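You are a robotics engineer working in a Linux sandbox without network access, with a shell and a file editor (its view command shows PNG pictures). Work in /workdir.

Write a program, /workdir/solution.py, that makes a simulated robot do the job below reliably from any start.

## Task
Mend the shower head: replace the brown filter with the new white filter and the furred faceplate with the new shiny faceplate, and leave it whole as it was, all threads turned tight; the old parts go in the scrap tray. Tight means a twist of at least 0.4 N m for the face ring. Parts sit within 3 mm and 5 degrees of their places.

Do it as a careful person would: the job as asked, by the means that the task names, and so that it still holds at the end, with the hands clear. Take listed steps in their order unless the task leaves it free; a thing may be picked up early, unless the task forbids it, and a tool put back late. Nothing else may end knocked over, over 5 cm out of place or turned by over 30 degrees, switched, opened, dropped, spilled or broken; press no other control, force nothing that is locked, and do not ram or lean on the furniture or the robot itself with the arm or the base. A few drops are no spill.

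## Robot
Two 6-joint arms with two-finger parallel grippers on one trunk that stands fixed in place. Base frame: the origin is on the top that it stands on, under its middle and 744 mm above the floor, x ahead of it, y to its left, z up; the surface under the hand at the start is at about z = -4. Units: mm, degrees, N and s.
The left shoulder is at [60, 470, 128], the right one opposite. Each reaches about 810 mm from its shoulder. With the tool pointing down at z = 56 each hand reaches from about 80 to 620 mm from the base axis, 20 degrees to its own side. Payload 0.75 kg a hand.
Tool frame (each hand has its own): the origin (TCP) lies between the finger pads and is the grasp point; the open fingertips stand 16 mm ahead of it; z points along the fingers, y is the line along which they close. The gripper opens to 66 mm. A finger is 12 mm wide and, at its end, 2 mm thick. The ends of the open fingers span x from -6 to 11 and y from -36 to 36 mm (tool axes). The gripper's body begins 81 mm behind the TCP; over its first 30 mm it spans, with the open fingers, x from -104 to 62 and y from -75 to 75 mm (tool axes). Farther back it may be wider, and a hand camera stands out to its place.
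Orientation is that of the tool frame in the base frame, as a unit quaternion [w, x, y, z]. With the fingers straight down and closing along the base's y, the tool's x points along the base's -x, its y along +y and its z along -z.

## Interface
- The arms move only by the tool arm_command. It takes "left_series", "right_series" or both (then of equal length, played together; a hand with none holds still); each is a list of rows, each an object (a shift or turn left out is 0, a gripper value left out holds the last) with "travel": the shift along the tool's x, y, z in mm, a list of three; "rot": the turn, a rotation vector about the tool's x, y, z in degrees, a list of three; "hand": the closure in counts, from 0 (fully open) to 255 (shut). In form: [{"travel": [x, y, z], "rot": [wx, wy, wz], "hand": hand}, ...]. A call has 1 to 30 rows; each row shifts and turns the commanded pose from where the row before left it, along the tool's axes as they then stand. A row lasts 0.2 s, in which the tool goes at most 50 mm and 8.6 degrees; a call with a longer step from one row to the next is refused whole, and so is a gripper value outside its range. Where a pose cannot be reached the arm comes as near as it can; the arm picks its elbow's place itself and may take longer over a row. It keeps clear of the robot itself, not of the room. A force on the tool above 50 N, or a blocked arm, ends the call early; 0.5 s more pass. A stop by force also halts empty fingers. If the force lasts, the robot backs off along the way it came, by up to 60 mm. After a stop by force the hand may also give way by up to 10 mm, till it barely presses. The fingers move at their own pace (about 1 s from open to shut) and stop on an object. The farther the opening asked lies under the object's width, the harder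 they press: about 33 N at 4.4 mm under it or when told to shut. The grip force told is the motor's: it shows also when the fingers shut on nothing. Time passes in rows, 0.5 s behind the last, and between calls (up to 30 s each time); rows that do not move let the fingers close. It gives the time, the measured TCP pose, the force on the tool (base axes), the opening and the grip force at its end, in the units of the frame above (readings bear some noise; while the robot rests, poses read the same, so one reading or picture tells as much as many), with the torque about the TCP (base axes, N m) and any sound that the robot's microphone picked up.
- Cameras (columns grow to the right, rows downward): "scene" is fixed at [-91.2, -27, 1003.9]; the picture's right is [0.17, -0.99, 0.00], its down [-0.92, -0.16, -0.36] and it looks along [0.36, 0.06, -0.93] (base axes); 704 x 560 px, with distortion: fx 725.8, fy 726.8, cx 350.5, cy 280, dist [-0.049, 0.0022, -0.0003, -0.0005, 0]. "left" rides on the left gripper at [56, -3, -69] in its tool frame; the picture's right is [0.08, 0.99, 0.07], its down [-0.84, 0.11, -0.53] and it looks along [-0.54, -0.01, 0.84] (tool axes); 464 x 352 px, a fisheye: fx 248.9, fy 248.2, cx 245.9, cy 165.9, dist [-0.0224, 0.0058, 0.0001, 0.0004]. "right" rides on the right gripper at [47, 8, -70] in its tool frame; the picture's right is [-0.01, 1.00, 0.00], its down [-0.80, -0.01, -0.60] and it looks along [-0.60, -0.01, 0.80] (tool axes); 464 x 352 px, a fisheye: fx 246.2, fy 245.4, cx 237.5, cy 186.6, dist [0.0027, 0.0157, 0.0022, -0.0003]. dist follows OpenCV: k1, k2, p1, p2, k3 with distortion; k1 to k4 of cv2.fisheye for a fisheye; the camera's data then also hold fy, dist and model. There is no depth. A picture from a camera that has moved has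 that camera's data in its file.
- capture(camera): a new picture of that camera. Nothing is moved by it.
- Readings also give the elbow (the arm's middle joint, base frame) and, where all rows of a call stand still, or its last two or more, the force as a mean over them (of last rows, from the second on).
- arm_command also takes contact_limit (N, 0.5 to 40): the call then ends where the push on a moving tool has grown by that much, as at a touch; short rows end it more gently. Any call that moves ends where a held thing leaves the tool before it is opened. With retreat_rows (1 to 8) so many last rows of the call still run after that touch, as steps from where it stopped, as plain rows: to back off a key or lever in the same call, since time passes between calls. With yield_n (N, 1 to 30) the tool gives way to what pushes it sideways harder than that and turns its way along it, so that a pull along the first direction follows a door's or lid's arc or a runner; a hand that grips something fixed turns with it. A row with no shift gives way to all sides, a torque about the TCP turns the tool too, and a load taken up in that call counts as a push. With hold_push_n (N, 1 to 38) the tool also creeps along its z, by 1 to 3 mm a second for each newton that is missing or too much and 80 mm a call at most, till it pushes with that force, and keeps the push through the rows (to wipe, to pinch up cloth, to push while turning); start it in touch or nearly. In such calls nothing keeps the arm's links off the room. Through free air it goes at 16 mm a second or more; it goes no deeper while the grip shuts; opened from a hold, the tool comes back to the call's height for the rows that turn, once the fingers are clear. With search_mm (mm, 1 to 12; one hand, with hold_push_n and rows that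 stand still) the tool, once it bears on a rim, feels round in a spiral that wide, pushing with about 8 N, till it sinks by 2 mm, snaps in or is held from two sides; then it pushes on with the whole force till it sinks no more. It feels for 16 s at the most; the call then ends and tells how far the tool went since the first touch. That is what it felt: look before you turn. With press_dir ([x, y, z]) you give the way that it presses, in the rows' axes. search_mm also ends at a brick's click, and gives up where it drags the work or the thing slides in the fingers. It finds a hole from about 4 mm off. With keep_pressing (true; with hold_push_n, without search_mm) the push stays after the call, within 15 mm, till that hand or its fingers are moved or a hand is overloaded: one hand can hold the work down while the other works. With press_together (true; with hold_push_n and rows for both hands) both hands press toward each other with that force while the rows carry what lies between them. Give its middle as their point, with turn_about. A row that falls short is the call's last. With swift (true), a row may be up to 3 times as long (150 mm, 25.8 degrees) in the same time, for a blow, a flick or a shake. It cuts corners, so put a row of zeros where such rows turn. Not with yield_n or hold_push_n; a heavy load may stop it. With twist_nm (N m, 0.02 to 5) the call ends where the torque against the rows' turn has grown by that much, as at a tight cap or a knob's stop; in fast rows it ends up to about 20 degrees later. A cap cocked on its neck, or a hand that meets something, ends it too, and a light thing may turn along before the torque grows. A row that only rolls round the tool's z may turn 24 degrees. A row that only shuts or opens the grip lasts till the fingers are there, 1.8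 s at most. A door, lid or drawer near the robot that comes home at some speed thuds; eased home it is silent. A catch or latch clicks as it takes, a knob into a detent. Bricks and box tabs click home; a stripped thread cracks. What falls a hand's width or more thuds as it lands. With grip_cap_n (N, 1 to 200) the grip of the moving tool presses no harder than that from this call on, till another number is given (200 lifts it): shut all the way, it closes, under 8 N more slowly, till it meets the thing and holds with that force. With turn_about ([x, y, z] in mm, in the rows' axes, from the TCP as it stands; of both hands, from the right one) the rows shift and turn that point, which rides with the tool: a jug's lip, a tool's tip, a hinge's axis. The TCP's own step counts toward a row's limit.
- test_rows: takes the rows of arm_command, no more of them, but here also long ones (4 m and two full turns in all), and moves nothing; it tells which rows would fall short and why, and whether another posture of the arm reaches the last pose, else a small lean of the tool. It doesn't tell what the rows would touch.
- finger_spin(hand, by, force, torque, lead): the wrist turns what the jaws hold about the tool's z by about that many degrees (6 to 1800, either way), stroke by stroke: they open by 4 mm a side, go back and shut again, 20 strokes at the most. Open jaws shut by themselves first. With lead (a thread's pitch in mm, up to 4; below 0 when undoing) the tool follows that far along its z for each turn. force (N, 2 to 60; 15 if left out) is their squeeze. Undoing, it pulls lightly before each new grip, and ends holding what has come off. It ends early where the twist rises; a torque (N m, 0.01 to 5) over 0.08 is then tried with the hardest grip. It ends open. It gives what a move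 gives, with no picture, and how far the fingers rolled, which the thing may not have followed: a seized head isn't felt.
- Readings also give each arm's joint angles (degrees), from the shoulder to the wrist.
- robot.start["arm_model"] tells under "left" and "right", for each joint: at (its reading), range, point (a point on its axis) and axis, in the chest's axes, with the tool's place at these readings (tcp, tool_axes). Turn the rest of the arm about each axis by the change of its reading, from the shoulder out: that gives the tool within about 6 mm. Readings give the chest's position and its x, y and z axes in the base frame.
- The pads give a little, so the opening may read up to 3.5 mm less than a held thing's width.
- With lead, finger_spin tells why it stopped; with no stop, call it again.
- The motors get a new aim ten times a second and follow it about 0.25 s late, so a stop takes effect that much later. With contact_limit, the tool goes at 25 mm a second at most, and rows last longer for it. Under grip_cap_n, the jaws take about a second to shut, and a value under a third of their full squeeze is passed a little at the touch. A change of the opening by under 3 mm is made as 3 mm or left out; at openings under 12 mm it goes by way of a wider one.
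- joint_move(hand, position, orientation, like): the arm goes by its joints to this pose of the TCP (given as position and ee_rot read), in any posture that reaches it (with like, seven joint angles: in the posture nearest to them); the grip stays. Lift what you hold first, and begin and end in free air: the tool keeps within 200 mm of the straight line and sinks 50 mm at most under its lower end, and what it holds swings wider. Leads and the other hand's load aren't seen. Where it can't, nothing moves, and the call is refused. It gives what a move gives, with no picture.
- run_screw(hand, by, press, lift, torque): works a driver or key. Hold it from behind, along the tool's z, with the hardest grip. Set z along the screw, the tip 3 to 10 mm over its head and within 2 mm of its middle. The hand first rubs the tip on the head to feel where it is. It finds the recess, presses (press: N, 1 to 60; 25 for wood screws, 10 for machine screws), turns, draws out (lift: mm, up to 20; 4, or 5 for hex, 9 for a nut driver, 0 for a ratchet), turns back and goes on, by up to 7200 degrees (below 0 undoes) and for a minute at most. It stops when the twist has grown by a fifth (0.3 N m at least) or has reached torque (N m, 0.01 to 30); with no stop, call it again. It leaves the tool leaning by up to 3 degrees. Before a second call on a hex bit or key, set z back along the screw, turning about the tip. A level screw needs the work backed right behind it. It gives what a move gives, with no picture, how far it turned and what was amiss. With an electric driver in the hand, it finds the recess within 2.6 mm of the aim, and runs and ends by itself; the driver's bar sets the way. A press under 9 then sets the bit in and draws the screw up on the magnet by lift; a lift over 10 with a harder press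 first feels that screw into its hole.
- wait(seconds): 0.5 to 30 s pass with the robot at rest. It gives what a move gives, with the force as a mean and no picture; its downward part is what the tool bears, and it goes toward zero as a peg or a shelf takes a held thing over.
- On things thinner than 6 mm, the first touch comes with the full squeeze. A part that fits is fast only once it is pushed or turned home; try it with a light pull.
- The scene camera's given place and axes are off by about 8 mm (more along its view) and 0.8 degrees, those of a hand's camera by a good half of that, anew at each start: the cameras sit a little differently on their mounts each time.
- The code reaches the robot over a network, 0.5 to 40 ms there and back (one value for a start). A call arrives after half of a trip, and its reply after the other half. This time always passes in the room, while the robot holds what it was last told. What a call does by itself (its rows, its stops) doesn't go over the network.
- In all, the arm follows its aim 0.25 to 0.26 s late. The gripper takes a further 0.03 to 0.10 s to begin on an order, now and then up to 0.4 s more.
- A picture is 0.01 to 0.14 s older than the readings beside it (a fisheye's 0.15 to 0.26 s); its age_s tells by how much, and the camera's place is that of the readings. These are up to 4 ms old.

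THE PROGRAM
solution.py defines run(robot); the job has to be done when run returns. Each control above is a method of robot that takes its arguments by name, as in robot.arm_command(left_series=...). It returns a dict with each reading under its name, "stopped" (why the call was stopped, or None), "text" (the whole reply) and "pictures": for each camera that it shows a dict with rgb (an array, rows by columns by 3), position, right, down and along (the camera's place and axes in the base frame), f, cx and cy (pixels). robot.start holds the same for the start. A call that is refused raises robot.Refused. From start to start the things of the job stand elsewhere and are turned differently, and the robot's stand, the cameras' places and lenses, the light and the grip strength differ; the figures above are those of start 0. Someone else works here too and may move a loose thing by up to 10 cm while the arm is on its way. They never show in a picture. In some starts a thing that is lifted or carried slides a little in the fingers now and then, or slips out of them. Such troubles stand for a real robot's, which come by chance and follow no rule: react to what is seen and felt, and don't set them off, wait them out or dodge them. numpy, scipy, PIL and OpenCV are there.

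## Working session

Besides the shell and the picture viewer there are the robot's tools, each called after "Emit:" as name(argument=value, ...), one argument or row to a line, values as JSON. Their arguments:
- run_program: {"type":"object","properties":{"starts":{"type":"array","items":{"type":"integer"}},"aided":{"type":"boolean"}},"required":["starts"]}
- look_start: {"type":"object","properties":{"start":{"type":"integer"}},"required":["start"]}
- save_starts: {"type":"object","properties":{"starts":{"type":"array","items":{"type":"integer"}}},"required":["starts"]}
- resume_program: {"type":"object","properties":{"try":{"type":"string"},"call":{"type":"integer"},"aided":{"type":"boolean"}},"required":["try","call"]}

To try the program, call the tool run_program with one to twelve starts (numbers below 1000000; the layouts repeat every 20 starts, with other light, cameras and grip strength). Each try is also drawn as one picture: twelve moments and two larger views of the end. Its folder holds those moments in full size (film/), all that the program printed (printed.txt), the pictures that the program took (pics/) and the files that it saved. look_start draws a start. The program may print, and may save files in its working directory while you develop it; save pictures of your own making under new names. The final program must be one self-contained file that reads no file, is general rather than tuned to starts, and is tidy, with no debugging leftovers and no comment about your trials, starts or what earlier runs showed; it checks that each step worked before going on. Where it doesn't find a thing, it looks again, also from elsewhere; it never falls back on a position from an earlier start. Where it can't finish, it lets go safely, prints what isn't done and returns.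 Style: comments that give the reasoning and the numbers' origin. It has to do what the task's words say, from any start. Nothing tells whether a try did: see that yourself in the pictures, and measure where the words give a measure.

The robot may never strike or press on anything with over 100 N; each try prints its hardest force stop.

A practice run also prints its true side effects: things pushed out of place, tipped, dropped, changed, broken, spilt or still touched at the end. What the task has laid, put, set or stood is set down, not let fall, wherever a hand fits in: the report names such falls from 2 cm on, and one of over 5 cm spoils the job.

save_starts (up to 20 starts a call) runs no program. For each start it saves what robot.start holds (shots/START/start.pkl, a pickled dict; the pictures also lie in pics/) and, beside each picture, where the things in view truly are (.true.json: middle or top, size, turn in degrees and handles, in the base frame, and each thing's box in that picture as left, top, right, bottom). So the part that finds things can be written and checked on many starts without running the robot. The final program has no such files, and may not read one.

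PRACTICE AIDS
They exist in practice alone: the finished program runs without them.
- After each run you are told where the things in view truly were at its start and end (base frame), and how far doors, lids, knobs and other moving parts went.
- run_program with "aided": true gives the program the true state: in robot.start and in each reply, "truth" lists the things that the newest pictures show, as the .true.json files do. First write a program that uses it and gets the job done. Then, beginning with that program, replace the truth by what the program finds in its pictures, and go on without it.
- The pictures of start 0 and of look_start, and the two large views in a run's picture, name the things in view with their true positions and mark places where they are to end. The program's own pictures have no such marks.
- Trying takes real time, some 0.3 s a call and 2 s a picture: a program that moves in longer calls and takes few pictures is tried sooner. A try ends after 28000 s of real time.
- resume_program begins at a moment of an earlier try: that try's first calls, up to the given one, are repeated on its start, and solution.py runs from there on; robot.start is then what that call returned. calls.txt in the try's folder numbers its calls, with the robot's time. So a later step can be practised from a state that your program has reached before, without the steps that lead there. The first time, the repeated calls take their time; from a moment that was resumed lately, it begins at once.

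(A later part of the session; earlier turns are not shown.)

View /workdir/v/a.png

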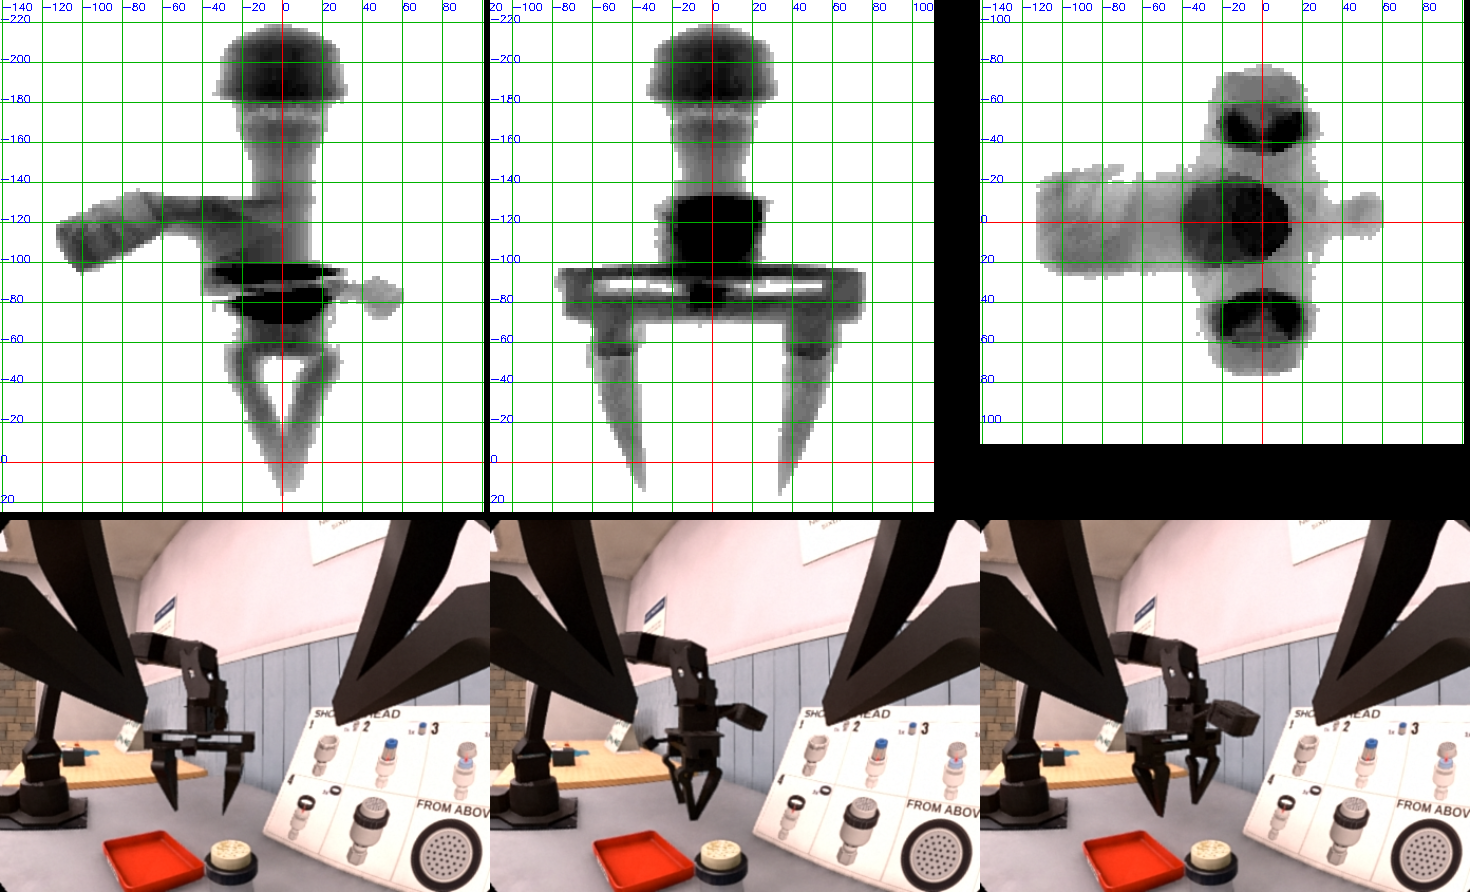

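```bash
cd /workdir && ls -la . src dev runs && cat mk.sh lg.sh && cat src/p0.py src/p2.py
```

```text
.:
total 76
drwxr-xr-x  9 agent agent  4096 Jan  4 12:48 .
drwxr-xr-x 22 root  root   4096 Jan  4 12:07 ..
drwxr-xr-x  2 agent agent  4096 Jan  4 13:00 dev
-rwxr-xr-x  1 agent agent   258 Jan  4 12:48 lg.sh
-rwxr-xr-x  1 agent agent    98 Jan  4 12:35 mk.sh
drwxr-xr-x  2 agent agent  4096 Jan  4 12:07 pics
drwxr-xr-x 10 agent agent  4096 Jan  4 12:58 runs
drwxr-xr-x 22 agent agent  4096 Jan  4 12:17 shots
-rw-r--r--  1 agent agent 29854 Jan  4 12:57 solution.py
drwxr-xr-x  2 agent agent  4096 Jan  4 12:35 src
drwxr-xr-x  3 agent agent  4096 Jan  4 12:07 start0
drwxr-xr-x  2 agent agent  4096 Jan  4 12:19 v

dev:
total 1568
drwxr-xr-x 2 agent agent    4096 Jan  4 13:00 .
drwxr-xr-x 9 agent agent    4096 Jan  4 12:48 ..
-rw-r--r-- 1 agent agent    2059 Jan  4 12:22 base.py
-rw-r--r-- 1 agent agent     526 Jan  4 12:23 crop.py
-rw-r--r-- 1 agent agent     934 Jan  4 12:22 e1.py
-rw-r--r-- 1 agent agent    1991 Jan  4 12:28 e2.py
-rw-r--r-- 1 agent agent    2740 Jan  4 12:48 e3.py
-rw-r--r-- 1 agent agent     710 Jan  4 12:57 e4.py
-rw-r--r-- 1 agent agent    4028 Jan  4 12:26 fit0.py
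-rw-r--r-- 1 agent agent    2817 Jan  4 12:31 fit1.py
-rw-r--r-- 1 agent agent    1807 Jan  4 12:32 fit2.py
-rw-r--r-- 1 agent agent    2302 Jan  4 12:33 fit3.py
-rw-r--r-- 1 agent agent 1517456 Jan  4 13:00 hull.npy
-rw-r--r-- 1 agent agent    1377 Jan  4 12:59 hull.py
-rw-r--r-- 1 agent agent    1289 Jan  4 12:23 kin.py
-rw-r--r-- 1 agent agent     527 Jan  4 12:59 lib.py
-rw-r--r-- 1 agent agent    2580 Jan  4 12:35 logw.py
-rw-r--r-- 1 agent agent     651 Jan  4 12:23 mont.py
-rw-r--r-- 1 agent agent    1179 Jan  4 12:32 mounts.pkl
-rw-r--r-- 1 agent agent     964 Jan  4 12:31 scale.py
-rw-r--r-- 1 agent agent    4947 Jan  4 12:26 vis0.py

runs:
total 40
drwxr-xr-x 10 agent agent 4096 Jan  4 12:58 .
drwxr-xr-x  9 agent agent 4096 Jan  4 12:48 ..
drwxr-xr-x  4 agent agent 4096 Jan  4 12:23 002_start0
drwxr-xr-x  4 agent agent 4096 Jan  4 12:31 003_start14
drwxr-xr-x  4 agent agent 4096 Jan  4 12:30 003_start19
drwxr-xr-x  4 agent agent 4096 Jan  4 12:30 003_start9
drwxr-xr-x  4 agent agent 4096 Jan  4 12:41 004_start0
drwxr-xr-x  4 agent agent 4096 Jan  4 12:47 005_start0
drwxr-xr-x  4 agent agent 4096 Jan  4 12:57 006_start0
drwxr-xr-x  4 agent agent 4096 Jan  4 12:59 007_start19

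src:
total 44
drwxr-xr-x 2 agent agent  4096 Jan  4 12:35 .
drwxr-xr-x 9 agent agent  4096 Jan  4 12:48 ..
-rw-r--r-- 1 agent agent  1434 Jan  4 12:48 p0.py
-rw-r--r-- 1 agent agent  8521 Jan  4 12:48 p1.py
-rw-r--r-- 1 agent agent 13745 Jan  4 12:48 p2.py
-rw-r--r-- 1 agent agent  2864 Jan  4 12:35 p3.py
#!/bin/bash
cd /workdir; cat src/p0.py src/p2.py src/p1.py src/p3.py dev/logw.py $1 > solution.py
#!/bin/bash
D=${2:-$(ls -d /workdir/runs/* | tail -1)}
awk -v n=$1 '$1>=n' $D/log.txt | sed -E "s/see [0-9.]+ [0-9]+ \[[^]]*\] tool in head//; s/[(),']//g; s/\.0\b//g; s/furred faceplate/P/; s/shower head body/B/; s/face ring/R/; s/\b0\./\./g" | cut -c1-220
from typing import NamedTuple

import cv2
import numpy as np
from scipy import ndimage
from scipy.optimize import least_squares
from scipy.spatial import cKDTree
from scipy.spatial.transform import Rotation

inv = np.linalg.inv
norm = np.linalg.norm
UP = np.array([0.0, 0.0, 1.0])
FINGERS_DOWN = np.diag([-1.0, 1.0, -1.0])


def rot(vector):
    """Rotation matrix of a rotation vector in degrees."""
    return cv2.Rodrigues(np.radians(np.asarray(vector, float)))[0]


def rotvec(matrix):
    return np.degrees(Rotation.from_matrix(matrix).as_rotvec())


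def frame(axes=np.eye(3), origin=(0, 0, 0)):
    pose = np.eye(4)
    pose[:3, :3], pose[:3, 3] = axes, origin
    return pose


def shift(vector):
    return frame(origin=vector)


def nudge(six):
    """Pose of a shift and a rotation vector."""
    return frame(rot(six[3:6]), six[:3])


def apply(pose, points):
    return np.asarray(points, float) @ pose[:3, :3].T + pose[:3, 3]


def apart(goal, pose):
    """Shift and turn, in base axes, that lead from pose to goal."""
    return np.r_[goal[:3, 3] - pose[:3, 3], rotvec(goal[:3, :3] @ pose[:3, :3].T)]


def unit(vector):
    return vector / (norm(vector, axis=-1, keepdims=True) + 1e-12)


def bearing(vector):
    return np.degrees(np.arctan2(vector[1], vector[0]))


def eased(count):
    """Shares of a way in so many steps, slow at both ends."""
    return (1 - np.cos(np.pi * np.arange(1, count + 1) / count)) / 2


def camera_pose(data):
    axes = np.transpose([data["right"], data["down"], data["along"]])
    return frame(Rotation.from_matrix(axes).as_matrix(), data["position"])


def sample(image, pixels, how=cv2.INTER_CUBIC):
    pixels = np.asarray(pixels, np.float32)
    return cv2.remap(image, pixels[..., 0], pixels[..., 1], how, borderMode=cv2.BORDER_REPLICATE)


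class Picture:
    def __init__(self, data):
        self.pose = camera_pose(data)
        self.focal = np.array([data["f"], data.get("fy", data["f"])])
        self.centre = np.array([data["cx"], data["cy"]])
        self.dist = np.r_[data.get("dist", []), np.zeros(5)]
        self.fisheye = data.get("model") == "fisheye"
        rgb = np.asarray(data["rgb"], np.float32)
        self.rgb = rgb
        self.blind = np.ones(rgb.shape[:2], np.uint8)
        self.blind[3:-3, 3:-3] = 0
        some = rgb[:len(rgb) // 2 if self.fisheye else None].reshape(-1, 3)[::7]
        greyish = some[(some.min(1) > 50) & (some.max(1) < 225) & (np.ptp(some, axis=1) < 0.25 * some.max(1))]
        self.colour = rgb / (np.median(greyish, axis=0) if len(greyish) > 100 else np.float32(128))
        red, green, blue = np.moveaxis(self.colour, 2, 0)
        self.light = self.colour.mean(2)
        bluish = (blue - red) / (blue + red + 0.2)
        reddish = (red - green) / (red + green + 0.2)
        self.tones = {
            "navy": ramp(bluish, 0, 0.2),
            "steel": ramp(bluish, 0.2, 0),
            "black": ramp(self.colour.max(2), 0.8, 0.4),
            "cream": (ramp(red, 0.5, 1.3) + ramp(bluish, 0, -0.06)) / 2 * ramp(reddish, 0.3, 0.15),
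            "blue": ramp(bluish, 0.05, 0.4) * ramp(blue, 0.4, 1.1),
            "red": ramp(reddish, 0.1, 0.3),
        }

    def pixels(self, points):
        """Pixels of points given in the camera's frame (OpenCV's two lens models)."""
        x, y, z = np.moveaxis(np.asarray(points, float), -1, 0)
        k = self.dist
        if self.fisheye:
            radius = np.hypot(x, y) + 1e-9
            angle = np.arctan2(radius, z)
            a2 = np.minimum(angle, 1.5) ** 2
            gain = angle * (1 + a2 * (k[0] + a2 * (k[1] + a2 * (k[2] + a2 * k[3])))) / radius
            u, v = x * gain, y * gain
        else:
            x, y = x / np.maximum(z, 1e-3), y / np.maximum(z, 1e-3)
            r2 = np.minimum(x * x + y * y, 2)
            gain = 1 + r2 * (k[0] + r2 * (k[1] + r2 * k[4]))
            u = x * gain + 2 * k[2] * x * y + k[3] * (r2 + 2 * x * x)
            v = y * gain + k[2] * (r2 + 2 * y * y) + 2 * k[3] * x * y
        return np.stack([u, v], -1) * self.focal + self.centre

    def project(self, points):
        return self.pixels(apply(inv(self.pose), points))

    def shows(self, pixels):
        column, row = np.moveaxis(np.clip(pixels, 0, np.array(self.blind.shape[::-1]) - 1).round().astype(int), -1, 0)
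        return self.blind[row, column] == 0

    def mask_fingers(self, tool, width):
        for side in (-1, 1):
            corners = (FINGER_SHADOW + [0, width / 2, 0]) * [1, side, 1]
            border = np.vstack([np.linspace(a, b, 12) for a, b in zip(corners, np.roll(corners, -1, 0))])
            polygon = self.pixels(apply(tool, border)).round().astype(np.int32)
            cv2.fillPoly(self.blind, [polygon], 1)
            cv2.polylines(self.blind, [polygon], True, 1, 7)

    def dark_spots(self, near, within, radius):
        depth = ndimage.gaussian_laplace(self.light, max(radius, 0.8)) * max(radius, 0.8) ** 2
        peaks = (depth == ndimage.maximum_filter(depth, 3)) & (depth > 0.06) & (self.blind == 0)
        row, column = np.nonzero(peaks)
        spots = np.c_[column, row].astype(float)
        for axis, (down, right) in enumerate(((0, 1), (1, 0))):
            before, at, after = (depth[row + i * down, column + i * right] for i in (-1, 0, 1))
            spots[:, axis] += 0.5 * (before - after) / (before - 2 * at + after - 1e-9)
        return spots[norm(spots - near, axis=1) < within]

    def edges(self, pixels, normals, tones, reach):
        offsets = np.arange(-reach - 2, reach + 2.1, 0.5)
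        lines = pixels[:, None] + normals[:, None] * offsets[:, None]

        def slope(image, chosen, blur):
            return 2 * ndimage.gaussian_filter1d(sample(image, lines[chosen]), blur, axis=1, order=1, mode="nearest")

        score = norm(slope(self.colour, slice(None), 1.4), axis=2)
        for tone in set(tones) & set(self.tones):
            chosen = tones == tone
            score[chosen] = np.sqrt(score[chosen] * np.maximum(-slope(self.tones[tone], chosen, 3), 0))
        peak = (score == ndimage.maximum_filter1d(score, 3, axis=1)) & (np.abs(offsets) <= reach)
        rows = np.arange(len(pixels))
        best = np.clip((score * peak * np.exp(-0.35 * (offsets / reach) ** 2)).argmax(1), 1, len(offsets) - 2)
        before, at, after = (score[rows, best + i] for i in (-1, 0, 1))
        offset = offsets[best] + 0.5 * np.clip(0.5 * (before - after) / (before - 2 * at + after - 1e-9), -1, 1)
        return pixels + normals * offset[:, None], peak[rows, best] & (at > 0.03)


def ramp(value, zero, one):
    return np.clip((value - zero) / (one - zero), 0, 1)


FINGER_EDGES = np.array([[[12.85, 13.9, -12], [7.3, 1.68, 16]],
                         [[7.3, 0.09, 16], [-2.55, 0.03, 16]],
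                         [[-2.55, 0.03, 16], [-15.43, 3.6, -20]]])
FINGER_SHADOW = np.array([[22, 75, -40], [17, 25, -27], [14.5, 17.5, -20], [7.3, 1.7, 16], [7.3, 0, 16], [-2.6, 0, 16],
                          [-37, 9.5, -80], [-37, 75, -80]])


def circle(radius, z, count, centre=(0, 0)):
    """Points of a level circle and its tangents."""
    angle = np.arange(count) * 2 * np.pi / count
    cos, sin, zero = np.cos(angle), np.sin(angle), np.zeros(count)
    return np.c_[centre[0] + radius * cos, centre[1] + radius * sin, zero + z], np.c_[-sin, cos, zero]


class Drum(NamedTuple):
    radius: float
    low: float
    high: float
    tone: str = ""
    centre: tuple = (0, 0)

    def raised(self, height):
        return self._replace(low=self.low + height, high=self.high + height)

    def outline(self, eye):
        points, tangents = circle(self.radius, 0, int(2 * self.radius) + 2, self.centre)
        toward = eye[:2] - self.centre
        near = (points[:, :2] - self.centre) @ toward > self.radius ** 2
        above = eye[2] > (self.low + self.high) / 2
        points[:, 2] = np.where(near == above, self.low, self.high)
        tangents *= 1 if above else -1
        if norm(toward) > 1.1 * self.radius:
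            for side in (-1, 1):
                angle = np.radians(bearing(toward)) + side * np.arccos(self.radius / norm(toward))
                x, y = self.centre + self.radius * np.array([np.cos(angle), np.sin(angle)])
                flank = np.array([[x, y, z] for z in np.arange(self.low + 2, self.high - 2, 3.5)]).reshape(-1, 3)
                points, tangents = np.vstack([points, flank]), np.vstack([tangents, 0 * flank + side * UP])
        return points, tangents

    def hides(self, points, eye, margin):
        ray, start = eye - points, points[:, :2] - self.centre
        ends = (np.array([[self.low], [self.high]]) - points[:, 2]) / (ray[:, 2] + 1e-9)
        enter, leave = np.maximum(ends.min(0), 0), np.minimum(ends.max(0), 1)
        nearest = np.clip(-(start * ray[:, :2]).sum(1) / ((ray[:, :2] ** 2).sum(1) + 1e-9), enter, leave)
        return (leave > enter + 1e-4) & (norm(start + nearest[:, None] * ray[:, :2], axis=1) < self.radius + margin)


class Slab(NamedTuple):
    half_x: float
    half_y: float
    high: float
    tone: str

    def outline(self, eye):
        points, tangents = [], []
        for out in np.array([[1, 0], [0, 1], [-1, 0], [0, -1]]):
            along = np.array([-out[1], out[0]])
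            z = 0 if eye[:2] @ out > np.abs(out) @ self[:2] else self.high
            points += [[*((out + along * share) * self[:2]), z] for share in np.linspace(-0.92, 0.92, 20)]
            tangents += [[*along, 0]] * 20
        return np.array(points), np.array(tangents)

    def hides(self, points, eye, margin):
        return np.zeros(len(points), bool)


class Shape:
    def __init__(self, *pieces):
        self.pieces = pieces
        self.height = max(piece.high for piece in pieces)

    def under(self, other, height):
        return Shape(*self.pieces, *(piece.raised(height) for piece in other.pieces))

    def hides(self, points, eye):
        return np.any([piece.hides(points, eye, 1.5) for piece in self.pieces], axis=0)

    def outline(self, eye):
        found = []
        for piece in self.pieces:
            if piece.tone:
                points, tangents = piece.outline(eye)
                hidden = np.zeros(len(points), bool)
                for other in self.pieces:
                    if other is not piece:
                        hidden |= other.hides(points, eye, 1.0 if isinstance(piece, Slab) else -0.1)
                found.append((points[~hidden], tangents[~hidden], np.full((~hidden).sum(), piece.tone)))
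        return [np.concatenate(column) for column in zip(*found)]

    def match(self, picture, placed, reach, covered):
        points, tangents, tones = self.outline(apply(inv(placed), picture.pose[:3, 3]))
        pixels = picture.project(apply(placed, points))
        along = unit(picture.project(apply(placed, points + 0.1 * tangents)) - pixels)
        keep = picture.shows(pixels) & ~covered(apply(placed, points))
        if not keep.any():
            return points[:0], pixels[:0], pixels[:0], 0
        normals = along[keep] @ [[0, 1], [-1, 0]]
        targets, found = picture.edges(pixels[keep], normals, tones[keep], reach)
        return points[keep][found], normals[found], targets[found], keep.sum()


class Fingers(Shape):
    height = 0

    def __init__(self, width):
        self.width = width

    def outline(self, eye):
        points, tangents = [], []
        for side in (-1, 1):
            for (a, b), count in zip((FINGER_EDGES + [0, self.width / 2, 0]) * [1, side, 1], (16, 8, 16)):
                points += [a + share * (b - a) for share in np.linspace(0.12, 0.88, count)]
                tangents += [side * unit(b - a)] * count
        return np.array(points), np.array(tangents), np.full(len(points), "black")


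class Perforated(Shape):
    HOLES = np.vstack([circle(5.0 * ring, 20, max(1, 6 * ring))[0] for ring in range(4)])

    def match(self, picture, placed, reach, covered):
        holes = self.HOLES
        pixels = picture.project(apply(placed, holes))
        spacing = norm(pixels[1:7] - pixels[0], axis=1).mean()
        spots = picture.dark_spots(pixels[0], 3.5 * spacing + reach, spacing / 7)
        if len(spots) < 10:
            return holes[:0], pixels[:0], pixels[:0], 0
        tree, best = cKDTree(spots), -1
        slides = np.vstack([[0, 0], spots[norm(spots - pixels[0], axis=1) < 1.5 * reach] - pixels[0]])
        for turn in range(0, 60, 2):
            turned = self.HOLES @ rot(UP * turn).T
            tried = picture.project(apply(placed, turned)) + slides[:, None]
            scores = np.exp(-(4 * tree.query(tried)[0] / spacing) ** 2).sum(1)
            if scores.max() > best:
                best, holes, pixels = scores.max(), turned, tried[scores.argmax()]
        shown = picture.shows(pixels) & ~covered(apply(placed, holes))
        distance, nearest = tree.query(pixels)
        found = shown & (distance < 0.4 * spacing)
        return (np.repeat(holes[found], 2, 0), np.tile(np.eye(2), (found.sum(), 1)),
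                np.repeat(spots[nearest[found]], 2, 0), 2 * shown.sum())


class Sighting(NamedTuple):
    pose: np.ndarray
    share: float
    count: int


def fit(picture, shape, guess, size, spread, reach=8, cover=()):
    pivot, scale = shift(UP * shape.height * size), np.diag([size, size, size, 1])
    eye = picture.pose[:3, 3]

    def posed(x):
        return guess @ pivot @ nudge(x) @ inv(pivot)

    def covered(points):
        hidden = np.zeros(len(points), bool)
        for other, pose in cover:
            hidden |= other.hides(apply(inv(pose @ scale), points), apply(inv(pose @ scale), eye))
        return hidden

    def misses(x):
        return ((picture.project(apply(posed(x) @ scale, points)) - targets) * normals).sum(1)

    x, prior = np.zeros(6), np.diag(np.asarray(spread, float) ** -2)
    reaches = [r for r in (30, 20, 13, 8, 5, 3) if r <= reach] + [2, 2]
    for reach in reaches:
        points, normals, targets, expected = shape.match(picture, posed(x) @ scale, reach, covered)
        if len(points) < 8:
            return Sighting(guess, 0.0, 0)
        for softness in (reach / 2, reach / 3, reach / 4, reach / 4):
            miss = misses(x)
            jacobian = np.transpose([(misses(x + 0.01 * e) - miss) / 0.01 for e in np.eye(6)])
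            weighted = jacobian.T / (1 + (miss / softness) ** 2) / (reach / 2) ** 2
            x = x - np.linalg.solve(weighted @ jacobian + prior, weighted @ miss + prior @ x)
    count = int((np.abs(misses(x)) < 1).sum())
    DRAW(picture, apply(posed(x) @ scale, points), targets, count / expected)
    return Sighting(posed(x), count / expected, count)


STAND = Shape(Slab(39.9, 59.8, 8, "navy"),
              *(Drum(4.58, 8, 11.5, "steel", (x, y)) for x in (-28, 28) for y in (-47.8, 47.8)),
              Drum(27, 8, 26), Drum(25, 50, 93.65))
RING = Shape(Drum(28.45, 0, 16, "black"))
OLD_PLATE = Shape(Drum(24.6, 0, 2.5, "cream"), Drum(20.8, 2.5, 20, "cream"))
NEW_PLATE = Perforated(Drum(24.6, 0, 2.5), Drum(20.8, 2.5, 20))
FILTER = Shape(Drum(17.1, 0, 3, "blue"), Drum(16.5, 3, 42.3), Drum(17.1, 42.3, 54.3, "blue"))
RIM, RING_SEAT = 93.65, 84.55
OLD_HEAD = STAND.under(RING, RING_SEAT).under(Shape(Drum(20.8, 6.9, 20, "cream")), RIM)
```

```bash
cd /workdir && cat src/p1.py src/p3.py
```

```text
class Trouble(Exception):
    """A step did not work."""


class Arm:
    JOINTS = [0, 1, 3, 4, 5, 6]
    LAG_UP = np.array([0.28, -0.05, -0.03, 0.22, 0.1, 0.42])
    LAG_DOWN = np.array([-0.3, -1.4, -0.87, -0.08, -0.13, -0.28])

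    def __init__(self, robot, side):
        self.robot, self.side = robot, side
        model = robot.start["arm_model"][side]
        chest = np.array(robot.start["chest position"])
        self.q_model = np.array(model["at"])[self.JOINTS]
        self.limits = np.array(model["range"])[self.JOINTS]
        self.points = np.array(model["point"])[self.JOINTS] + chest
        self.axes = unit(np.array(model["axis"])[self.JOINTS])
        self.tool_model = frame(Rotation.from_matrix(np.transpose(model["tool_axes"])).as_matrix(), model["tcp"] + chest)
        self.shoulder = self.points[1]
        self.bias = np.zeros(6)
        self.read(robot.start)
        self.command = self.told
        self.lag_up, self.lag_down = self.LAG_UP.copy(), self.LAG_DOWN.copy()
        self.mount = inv(self.told) @ camera_pose(robot.start["pictures"][side])
        self.told_mount = self.mount

    def chain(self, q):
        """Tool pose and Jacobian (per degree) at the joint angles q."""
        link, axes, points = np.eye(4), [], []
        for axis, point, turn in zip(self.axes, self.points, q - self.q_model):
            axes.append(link[:3, :3] @ axis)
            points.append(apply(link, point))
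            turned = rot(axis * turn)
            link = link @ frame(turned, point - turned @ point)
        pose = link @ self.tool_model
        return pose, np.hstack([np.radians(np.cross(axes, pose[:3, 3] - points)), axes]).T

    def forward(self, q):
        return self.chain(q)[0]

    def inverse(self, goal, seed):
        """Joint angles near seed that reach goal, or None."""
        q = np.array(seed, float)
        for _ in range(25):
            pose, jacobian = self.chain(q)
            miss = apart(goal, pose)
            if np.abs(miss).max() < 1e-3:
                return q
            step = np.linalg.lstsq(jacobian, miss, rcond=None)[0]
            q += step * min(1, 20 / np.abs(step).max())
        return None

    def solve(self, goal, bend=26):
        out = goal[:3, 3] - 200 * goal[:3, 2] - self.shoulder
        q = np.array([bearing(out) * self.axes[0, 2], 20, 70, 0, 90, 0])
        q[5] = rotvec(self.forward(q)[:3, :3].T @ goal[:3, :3])[2] * (self.axes[5] @ self.tool_model[:3, 2])
        q = self.inverse(goal, q)
        if q is None or (q < self.limits[:, 0] + 7).any() or (q > self.limits[:, 1] - 7).any() or q[2] < bend:
            return None
        return q

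    def stance(self, position, lean=0.0, roll=0.0):
        turn = rot(UP * bearing(position - self.shoulder)) @ rot([0, -lean, 0])
        return frame(turn @ FINGERS_DOWN @ rot(UP * roll), position)

    def read(self, reply):
        self.reply = reply
        w, x, y, z = reply[self.side + "_ee_rot"]
        self.told = frame(Rotation.from_quat([x, y, z, w]).as_matrix(), reply[self.side + "_position"])
        angles = np.array(reply[self.side + "_joint angles"])[self.JOINTS]
        solved = self.inverse(self.told, angles)
        self.motors = angles if solved is None else solved
        self.width = reply[self.side + "_grip_width"]
        self.force = np.array(reply.get(self.side + "_mean force", reply[self.side + "_wrist_force"]))
        return reply

    @property
    def q(self):
        return self.motors + self.bias

    @property
    def pose(self):
        return self.forward(self.q)

    def lag(self):
        aim = self.inverse(self.command, self.motors)
        return np.zeros(6) if aim is None else aim - self.motors

    def lose_command(self):
        self.command = self.forward(self.motors + (self.lag_up + self.lag_down) / 2)

    def regain_command(self):
        reply = self.reply
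        self.command = self.told
        self.read(self.robot.joint_move(hand=self.side, position=reply[self.side + "_position"],
                                        orientation=reply[self.side + "_ee_rot"], like=reply[self.side + "_joint angles"]))

    def play(self, poses, opening=None, rest=2, **options):
        rows = []
        for pose in poses:
            step = inv(self.command) @ pose
            turn = rotvec(step[:3, :3])
            count = int(max(norm(step[:3, 3]) / 45, norm(turn) / 8.3)) + 1
            rows += [{"travel": (rot(-turn * i / count) @ step[:3, 3] / count).tolist(), "rot": (turn / count).tolist()}
                     for i in range(count)]
            self.command = pose
        rows += [{"travel": [0, 0, 0]} for _ in range(rest)]
        if opening is not None:
            rows[0]["hand"] = int(np.clip(round(255 * (1 - opening / 66)), 0, 255))
        for first in range(0, len(rows), 30):
            self.read(self.robot.arm_command(**{self.side + "_series": rows[first:first + 30]}, **options))
            if self.reply["stopped"]:
                self.lose_command()
                break
        return self.reply["stopped"]

    def follow(self, path, **options):
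        start, lag = self.q, self.lag()
        middle, half = (self.lag_up + self.lag_down) / 2, (self.lag_up - self.lag_down) / 2
        share = np.where(np.abs(path[-1] - start) > 1, 1.0, 0.7)
        up, down = np.maximum(lag, middle + share * half), np.minimum(lag, middle - share * half)
        up, down = np.where(share < 1, up, self.lag_up), np.where(share < 1, down, self.lag_down)
        idle = lag + np.clip(middle - lag, -0.3 * half, 0.3 * half)
        aim, sense, run, poses = start, np.zeros(6), np.zeros(6), []
        for q in path:
            move = np.where(np.abs(q - aim) > 0.03, q - aim, 0)
            run = np.where(move * sense < 0, 0, run) + np.abs(move)
            aim, sense = aim + move, np.where(move, np.sign(move), sense)
            poses.append(self.forward(aim - self.bias + np.where(sense > 0, up, np.where(sense < 0, down, idle))))
        stopped = self.play(poses, **options)
        if not stopped:
            surprise = np.clip(self.lag() - np.where(sense > 0, self.lag_up, self.lag_down), -0.3, 0.3) * (run > 1)
            self.lag_up += surprise * np.where(sense > 0, 0.4, 0.15)
            self.lag_down += surprise * np.where(sense < 0, 0.4, 0.15)
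            self.lag_up = np.maximum(self.lag_up, self.lag_down + 0.1)
        return stopped

    def swing(self, q_goal, **options):
        miss = apart(self.forward(q_goal), self.pose)
        count = int(max(norm(miss[:3]) / 22, norm(miss[3:]) / 5, np.abs(q_goal - self.q).max() / 5)) + 2
        return self.follow(self.q + np.outer(eased(count), q_goal - self.q), **options)

    def glide(self, goal, step=6, **options):
        pose, q, path = self.pose, self.q, []
        miss = apart(goal, pose)
        for share in eased(int(max(norm(miss[:3]) / step, norm(miss[3:]) / 5)) + 2):
            q = self.inverse(frame(rot(miss[3:] * share) @ pose[:3, :3], pose[:3, 3] + miss[:3] * share), q)
            if q is None:
                raise Trouble(f"the {self.side} arm cannot reach {goal[:3, 3].round()}")
            path.append(q)
        return self.follow(path, **options)

    def settle(self, goal, across=0.5, height=1.0):
        allowed = np.array([across, across, height, 0.7, 0.7, 2.0])
        for i in range(12):
            pose, jacobian = self.chain(self.q)
            miss, jacobian = apart(goal, pose) / allowed, jacobian / allowed[:, None]
            if np.abs(miss).max() < 1:
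                break
            for joints in ([3], [4], [3, 4], [1], [1, 3, 4], [2, 3, 4], [0, 3, 4], [1, 2, 3, 4], [0, 1, 3, 4], list(range(6))):
                step = np.zeros(6)
                step[joints] = np.linalg.lstsq(jacobian[:, joints], miss, rcond=None)[0]
                if np.abs(miss - jacobian @ step).max() < 0.7:
                    break
            self.follow([self.q + step / 2, self.q + step], rest=1)
        LOG('   settle', i, apart(goal, self.pose))

    def grip(self, opening, **options):
        self.play([], opening=opening, rest=int(abs(opening - self.width) / 12) + 3, **options)
        return self.width

    def look(self):
        picture = Picture(self.robot.capture(camera=self.side)["pictures"][self.side])
        motors = self.inverse(picture.pose @ inv(self.told_mount), self.motors)
        if motors is not None:
            self.motors = motors
        picture.pose = self.pose @ self.mount
        picture.mask_fingers(inv(self.mount), self.width)
        return picture


class Bench:
    def __init__(self, robot):
        self.robot = robot
        self.arms = [Arm(robot, side) for side in ("left", "right")]
        self.size, self.head, self.sightings = 1.0, None, []

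    def park(self, arm):
        arm.swing(arm.solve(arm.stance(np.array([290, arm.shoulder[1] * 0.8, 240]))))

    def hover(self, arm, position, lean=0, roll=0, **options):
        for more in range(0, 61, 5):
            q = arm.solve(arm.stance(position, lean + more, roll), bend=32)
            if q is not None:
                return arm.swing(q, **options)
        raise Trouble("out of reach")

    def find_camera(self, arm):
        picture = arm.look()
        picture.blind[3:-3, 3:-3] = 0
        seen = fit(picture, Fingers(arm.width), arm.pose, 1, [4, 4, 4, 0.25, 0.25, 0.25], reach=30)
        KEEP('fingers')
        LOG('fingers', arm.side, seen.share, apart(seen.pose, arm.pose))
        arm.mount = inv(seen.pose) @ picture.pose

    def adjust(self):
        def unpack(x):
            return frame(rot(UP * x[15]), x[12:15]), x[16] / 100

        def misses(x):
            head, size = unpack(x)
            rows = []
            for arm, motors, seen in self.sightings:
                i = 6 * self.arms.index(arm)
                tool = arm.forward(motors + x[i:i + 6])
                miss = apart(head @ inv(arm.mount @ frame(seen[:3, :3], seen[:3, 3] * size)), tool) / [0.5, 0.5, 0.5, 0.15, 0.15, 0.2]
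                rows += [miss / (1 + miss @ miss / 24) ** 0.25, (tool - arm.forward(motors))[:3, 3] / 20]
            return np.concatenate(rows + [x[:12] / np.tile([2, 1.5, 1.5, 4, 4, 4], 2), [(size - 1) / 0.05]])

        x = np.r_[self.arms[0].bias, self.arms[1].bias, self.head[:3, 3], bearing(self.head[:3, 0]), 100 * self.size]
        result = least_squares(misses, x, max_nfev=8)
        x = result.x
        self.arms[0].bias, self.arms[1].bias = x[:6], x[6:12]
        self.head, self.size = unpack(x)
        LOG('adjust', x, result.cost)

    def calibrate(self, arm):
        for height, back, side, lean, roll in ((200, 0, 0, 0, 0), (165, 0, 0, 0, 80), (165, 0, 0, 0, -80), (165, 0, 0, 15, 0), (175, 70, 50, 0, 0), (175, 70, -50, 0, 0), (150, 0, 0, 0, 0)):
            out = unit((self.head[:3, 3] - arm.shoulder) * [1, 1, 0])
            self.hover(arm, self.head[:3, 3] + UP * height * self.size - back * out + side * np.cross(UP, out), lean, roll)
            picture = arm.look()
            seen = fit(picture, OLD_HEAD, self.head, self.size, [20, 20, 20, 4, 4, 6], reach=30)
            KEEP('head')
            LOG('calib', seen.share, seen.count, apart(seen.pose, self.head))
            if seen.share > 0.6:
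                relative = inv(picture.pose) @ seen.pose
                self.sightings.append((arm, arm.motors, frame(relative[:3, :3], relative[:3, 3] / self.size)))
                self.adjust()
```

```bash
cd /workdir && cat dev/logw.py dev/e3.py dev/lib.py dev/mont.py dev/crop.py dev/scale.py
```

```text
import pickle, os, traceback
np.set_printoptions(precision=2, suppress=True, linewidth=220)
_L = dict(lines=[], n=0, pics=[], robot=None)
def LOG(*a):
    _L['lines'].append('%d ' % _L['n'] + ' '.join(' '.join(('%.2f' % x if isinstance(x, float) else str(x)).split()) for x in a))
def DRAW(picture, points, targets, share):
    _L['last'] = (picture, picture.project(points), targets, share)
def KEEP(tag=''):
    if 'last' not in _L: return
    picture, uv, targets, share = _L.pop('last'); z = 2
    im = cv2.resize(picture.rgb[..., ::-1].astype(np.uint8), None, fx=z, fy=z, interpolation=cv2.INTER_CUBIC)
    cs, _ = cv2.findContours(cv2.resize(picture.blind, None, fx=z, fy=z), cv2.RETR_LIST, cv2.CHAIN_APPROX_SIMPLE); cv2.drawContours(im, cs, -1, (0, 160, 160), 1)
    for b in targets: cv2.circle(im, tuple(int(v) for v in (b + .5) * z), 1, (0, 0, 255), -1)
    for a in uv: cv2.circle(im, tuple(int(v) for v in (a + .5) * z), 1, (0, 255, 0), -1)
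    cv2.putText(im, '%s %.2f' % (tag, share), (5, 690), 0, 1, (0, 255, 255), 2)
    cv2.imwrite('fit_%04d_%s.jpg' % (_L['n'], tag.replace(' ', '_')), im, [1, 88])
class Logged:
    def __init__(s, robot):
        s._r, s.start, s.Refused, s.log = robot, robot.start, robot.Refused, [('start', {}, robot.start)]
        s.truth = {t['name']: t for t in robot.start.get('truth') or []}; _L['robot'] = s
    def __getattr__(s, name):
        def f(**kw):
            r = getattr(s._r, name)(**kw); _L['n'] += 1
            keep = dict(r)
            keep['pictures'] = {c: dict(p, rgb=cv2.imencode('.png', np.asarray(p['rgb']))[1]) for c, p in (r.get('pictures') or {}).items()}
            s.log.append((name, kw, keep))
            if name == 'capture': s.truth.update({t['name']: t for t in r.get('truth') or []})
            extra = {k: v for k, v in r.items() if v and not k.startswith(('left_', 'right_', 'chest', 'left joints', 'right joints')) and k not in ('text', 'clock', 'truth', 'pictures', 'taken')}
            if extra: LOG('  !', name, r.get('clock'), extra)
            return r
        return f
    def save(s):
        pickle.dump(s.log, open('log.pkl', 'wb')); open('log.txt', 'w').write('\n'.join(_L['lines']) + '\n')
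def TRUE(*names):
    r = _L['robot']
    if not r.truth: return
    r.capture(camera='scene')
    LOG('  truth', [(n, t['centre'], t['yaw'], t['tilt']) for n, t in r.truth.items() if any(m in n for m in names) and 'centre' in t])
def run(robot):
    robot = Logged(robot)
    try: main(robot)
    except BaseException:
        LOG(traceback.format_exc()); raise
    finally: robot.save()
def main(robot):
    B = Bench(robot); L, R = B.arms; T = robot.truth
    b = T['shower head body']; B.head = frame(rot(UP * (b['yaw'] + 90)), np.array(b['centre']) - 50 * UP)
    for a in B.arms:
        p = a.told; a.regain_command(); LOG('regain', apart(a.told, p), a.reply['clock'])
        B.park(a); B.find_camera(a)
    B.calibrate(R); B.park(R); B.calibrate(L)
    for a in B.arms: LOG('lags', a.lag_up, a.lag_down)
    a = L; s = B.size
    def see(shape=OLD_HEAD):
        seen = fit(a.look(), shape, B.head, s, [3, 3, 3, .5, .5, 1]); KEEP('head'); LOG('see', seen.share, seen.count, apart(seen.pose, B.head), 'tool in head', (inv(seen.pose) @ a.pose)[:3, 3], (inv(seen.pose) @ a.pose)[:2, 2] * 57.3, a.width, a.force, a.reply[a.side + '_torque']); return seen.pose
    head = B.head; B.hover(a, a.pose[:3, 3], 0, 160)
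    for z in (135, 122, 103):
        g = a.stance(apply(head, UP * (z - 16) * s) + 16 * UP, 0, 160); a.glide(g); a.settle(g); head = see()
    # observer
    out = unit((B.head[:3, 3] - R.shoulder) * [1, 1, 0])
    B.hover(R, B.head[:3, 3] - 190 * out + UP * 150, 50); B.hover(R, B.head[:3, 3] - 140 * out + UP * 85, 60); R.look()
    a.grip(0, grip_cap_n=10); see(); a.grip(0, grip_cap_n=200); see()
    for k in range(6):
        n = 1 if k < 4 else 8
        for i in range(n):
            q = a.q.copy(); q[5] += 320 / n
            a.swing(q); TRUE('ring', 'body', 'furred'); see(STAND)
        R.look()
        z = (inv(head) @ a.pose)[2, 3]
        if k == 5: break
        a.grip(66); TRUE('ring', 'body', 'furred')
        g = a.stance(apply(head, UP * z), 0, 160); a.swing(a.solve(g)); a.settle(g); a.grip(0)
    for dz in (6, 30):
        g = shift(UP * dz) @ a.pose; a.glide(g); TRUE('ring', 'body', 'furred'); see(STAND); R.look()
    def put(p, ztip):
        B.hover(a, a.pose[:3, 3] * [1, 1, 0] + UP * 180); B.hover(a, np.array([*p, 150.])); a.look()
        a.glide(a.stance(np.array([*p, B.head[2, 3] + ztip + 16])), step=12); a.look(); a.grip(66); a.glide(shift(UP * 40) @ a.pose); a.look()
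        TRUE('ring', 'body', 'furred', 'brown'); B.hover(a, np.array([*p, 180.])); a.look()
    put((330, 200), 2)
    for tip, p, zt in ((103, (150, 220), 14), (99, (120, 170), 46)):
        B.hover(a, apply(head, UP * 170)); a.look(); R.look()
        for z in (125, tip):
            g = a.stance(apply(head, UP * z * s) + 16 * UP); a.glide(g); a.settle(g); see(STAND)
        R.look(); a.grip(0, grip_cap_n=12); see(STAND)
        for dz in (8, 20, 25):
            g = shift(UP * dz) @ g; a.glide(g); TRUE('brown', 'body', 'furred'); see(STAND); R.look()
        put(p, zt)
    for z, lean in ((170, 0), (125, 0), (140, 25)):
        B.hover(a, apply(head, UP * z), lean); a.look()
    R.look()
import sys; sys.path.insert(0,'/workdir/dev')
import glob
for f in ('src/p0.py','src/p2.py','src/p1.py',*sorted(glob.glob('/workdir/src/p[3-9].py')),'dev/logw.py'):
    f=f if f[0]=='/' else '/workdir/'+f
    exec(compile(open(f).read(),f,'exec'))
from mont import mont
def load(run):
    log=pickle.load(open(run+'/log.pkl','rb'))
    return log
def pic(entry,cam=None):
    ps=entry[2]['pictures']; p=ps[cam] if cam else list(ps.values())[0]
    return Picture(dict(p,rgb=cv2.imdecode(p['rgb'],1)) if p['rgb'].ndim<3 else p)
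import sys,cv2,numpy as np,os
def mont(files,out,cols=4,f=1.0,size=(464,352)):
    ims=[]
    for p in files:
        im=cv2.imread(p) if isinstance(p,str) else p
        im=cv2.resize(im,(int(size[0]*f),int(size[1]*f)),interpolation=cv2.INTER_CUBIC if f>1 else cv2.INTER_AREA)
        if isinstance(p,str): cv2.putText(im,os.path.basename(p)[:-4],(4,14),0,.5,(0,255,255),1)
        ims.append(im)
    while len(ims)%cols: ims.append(np.zeros_like(ims[0]))
    cv2.imwrite(out,np.vstack([np.hstack(ims[i:i+cols]) for i in range(0,len(ims),cols)]))
if __name__=='__main__':
    mont(sys.argv[3:],'/workdir/v/a.png',int(sys.argv[1]),float(sys.argv[2]))
import sys,cv2,numpy as np
# crop.py zoom w h cols file:cx:cy ...
f,w,h,cols=float(sys.argv[1]),int(sys.argv[2]),int(sys.argv[3]),int(sys.argv[4])
ims=[]
for a in sys.argv[5:]:
    p,x,y=a.split(':'); im=cv2.imread(p)
    c=cv2.getRectSubPix(im,(w,h),(float(x)+.5*(1-w%2),float(y)+.5*(1-h%2)))
    ims.append(cv2.resize(c,None,fx=f,fy=f,interpolation=cv2.INTER_CUBIC))
while len(ims)%cols: ims.append(np.zeros_like(ims[0]))
cv2.imwrite('/workdir/v/a.png',np.vstack([np.hstack(ims[i:i+cols]) for i in range(0,len(ims),cols)]))
import json,numpy as np
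def feats(things):
    T={t['name']:t for t in things}
    z0=np.mean([T[n]['foot_top_z'][0] for n in ('white filter','shiny faceplate','leaflet') if n in T])
    b,r,f,w=T['shower head body'],T['face ring'],T['furred faceplate'],T['white filter']
    return [b['size'][0],b['size'][2],*(np.array(b['foot_top_z'])-z0),*r['size'],*(np.array(r['foot_top_z'])-z0),f['size'][0],f['size'][2],*(np.array(f['foot_top_z'])-z0),w['size'][0],w['size'][2]]
X=np.array([feats(json.load(open(f'/workdir/shots/{s}/pics/000_scene.true.json'))['things']) for s in range(20)])
sc=X.sum(1); sc=sc/sc.mean()*X[:,0].mean()/50
NOM=(X/sc[:,None]).mean(0)
def scale(things): return np.dot(feats(things),NOM)/np.dot(NOM,NOM)
if __name__=='__main__':
    for n,a,b,i in zip('bD bL b0 b1 rD rD2 rH r0 r1 fD fH f0 f1 wD wH'.split(),NOM,(X/sc[:,None]).std(0),range(99)): print(n,a.round(2),b.round(2),np.polyfit(sc,X[:,i],1).round(1),end=' | ')
    print(sc.round(3))
```

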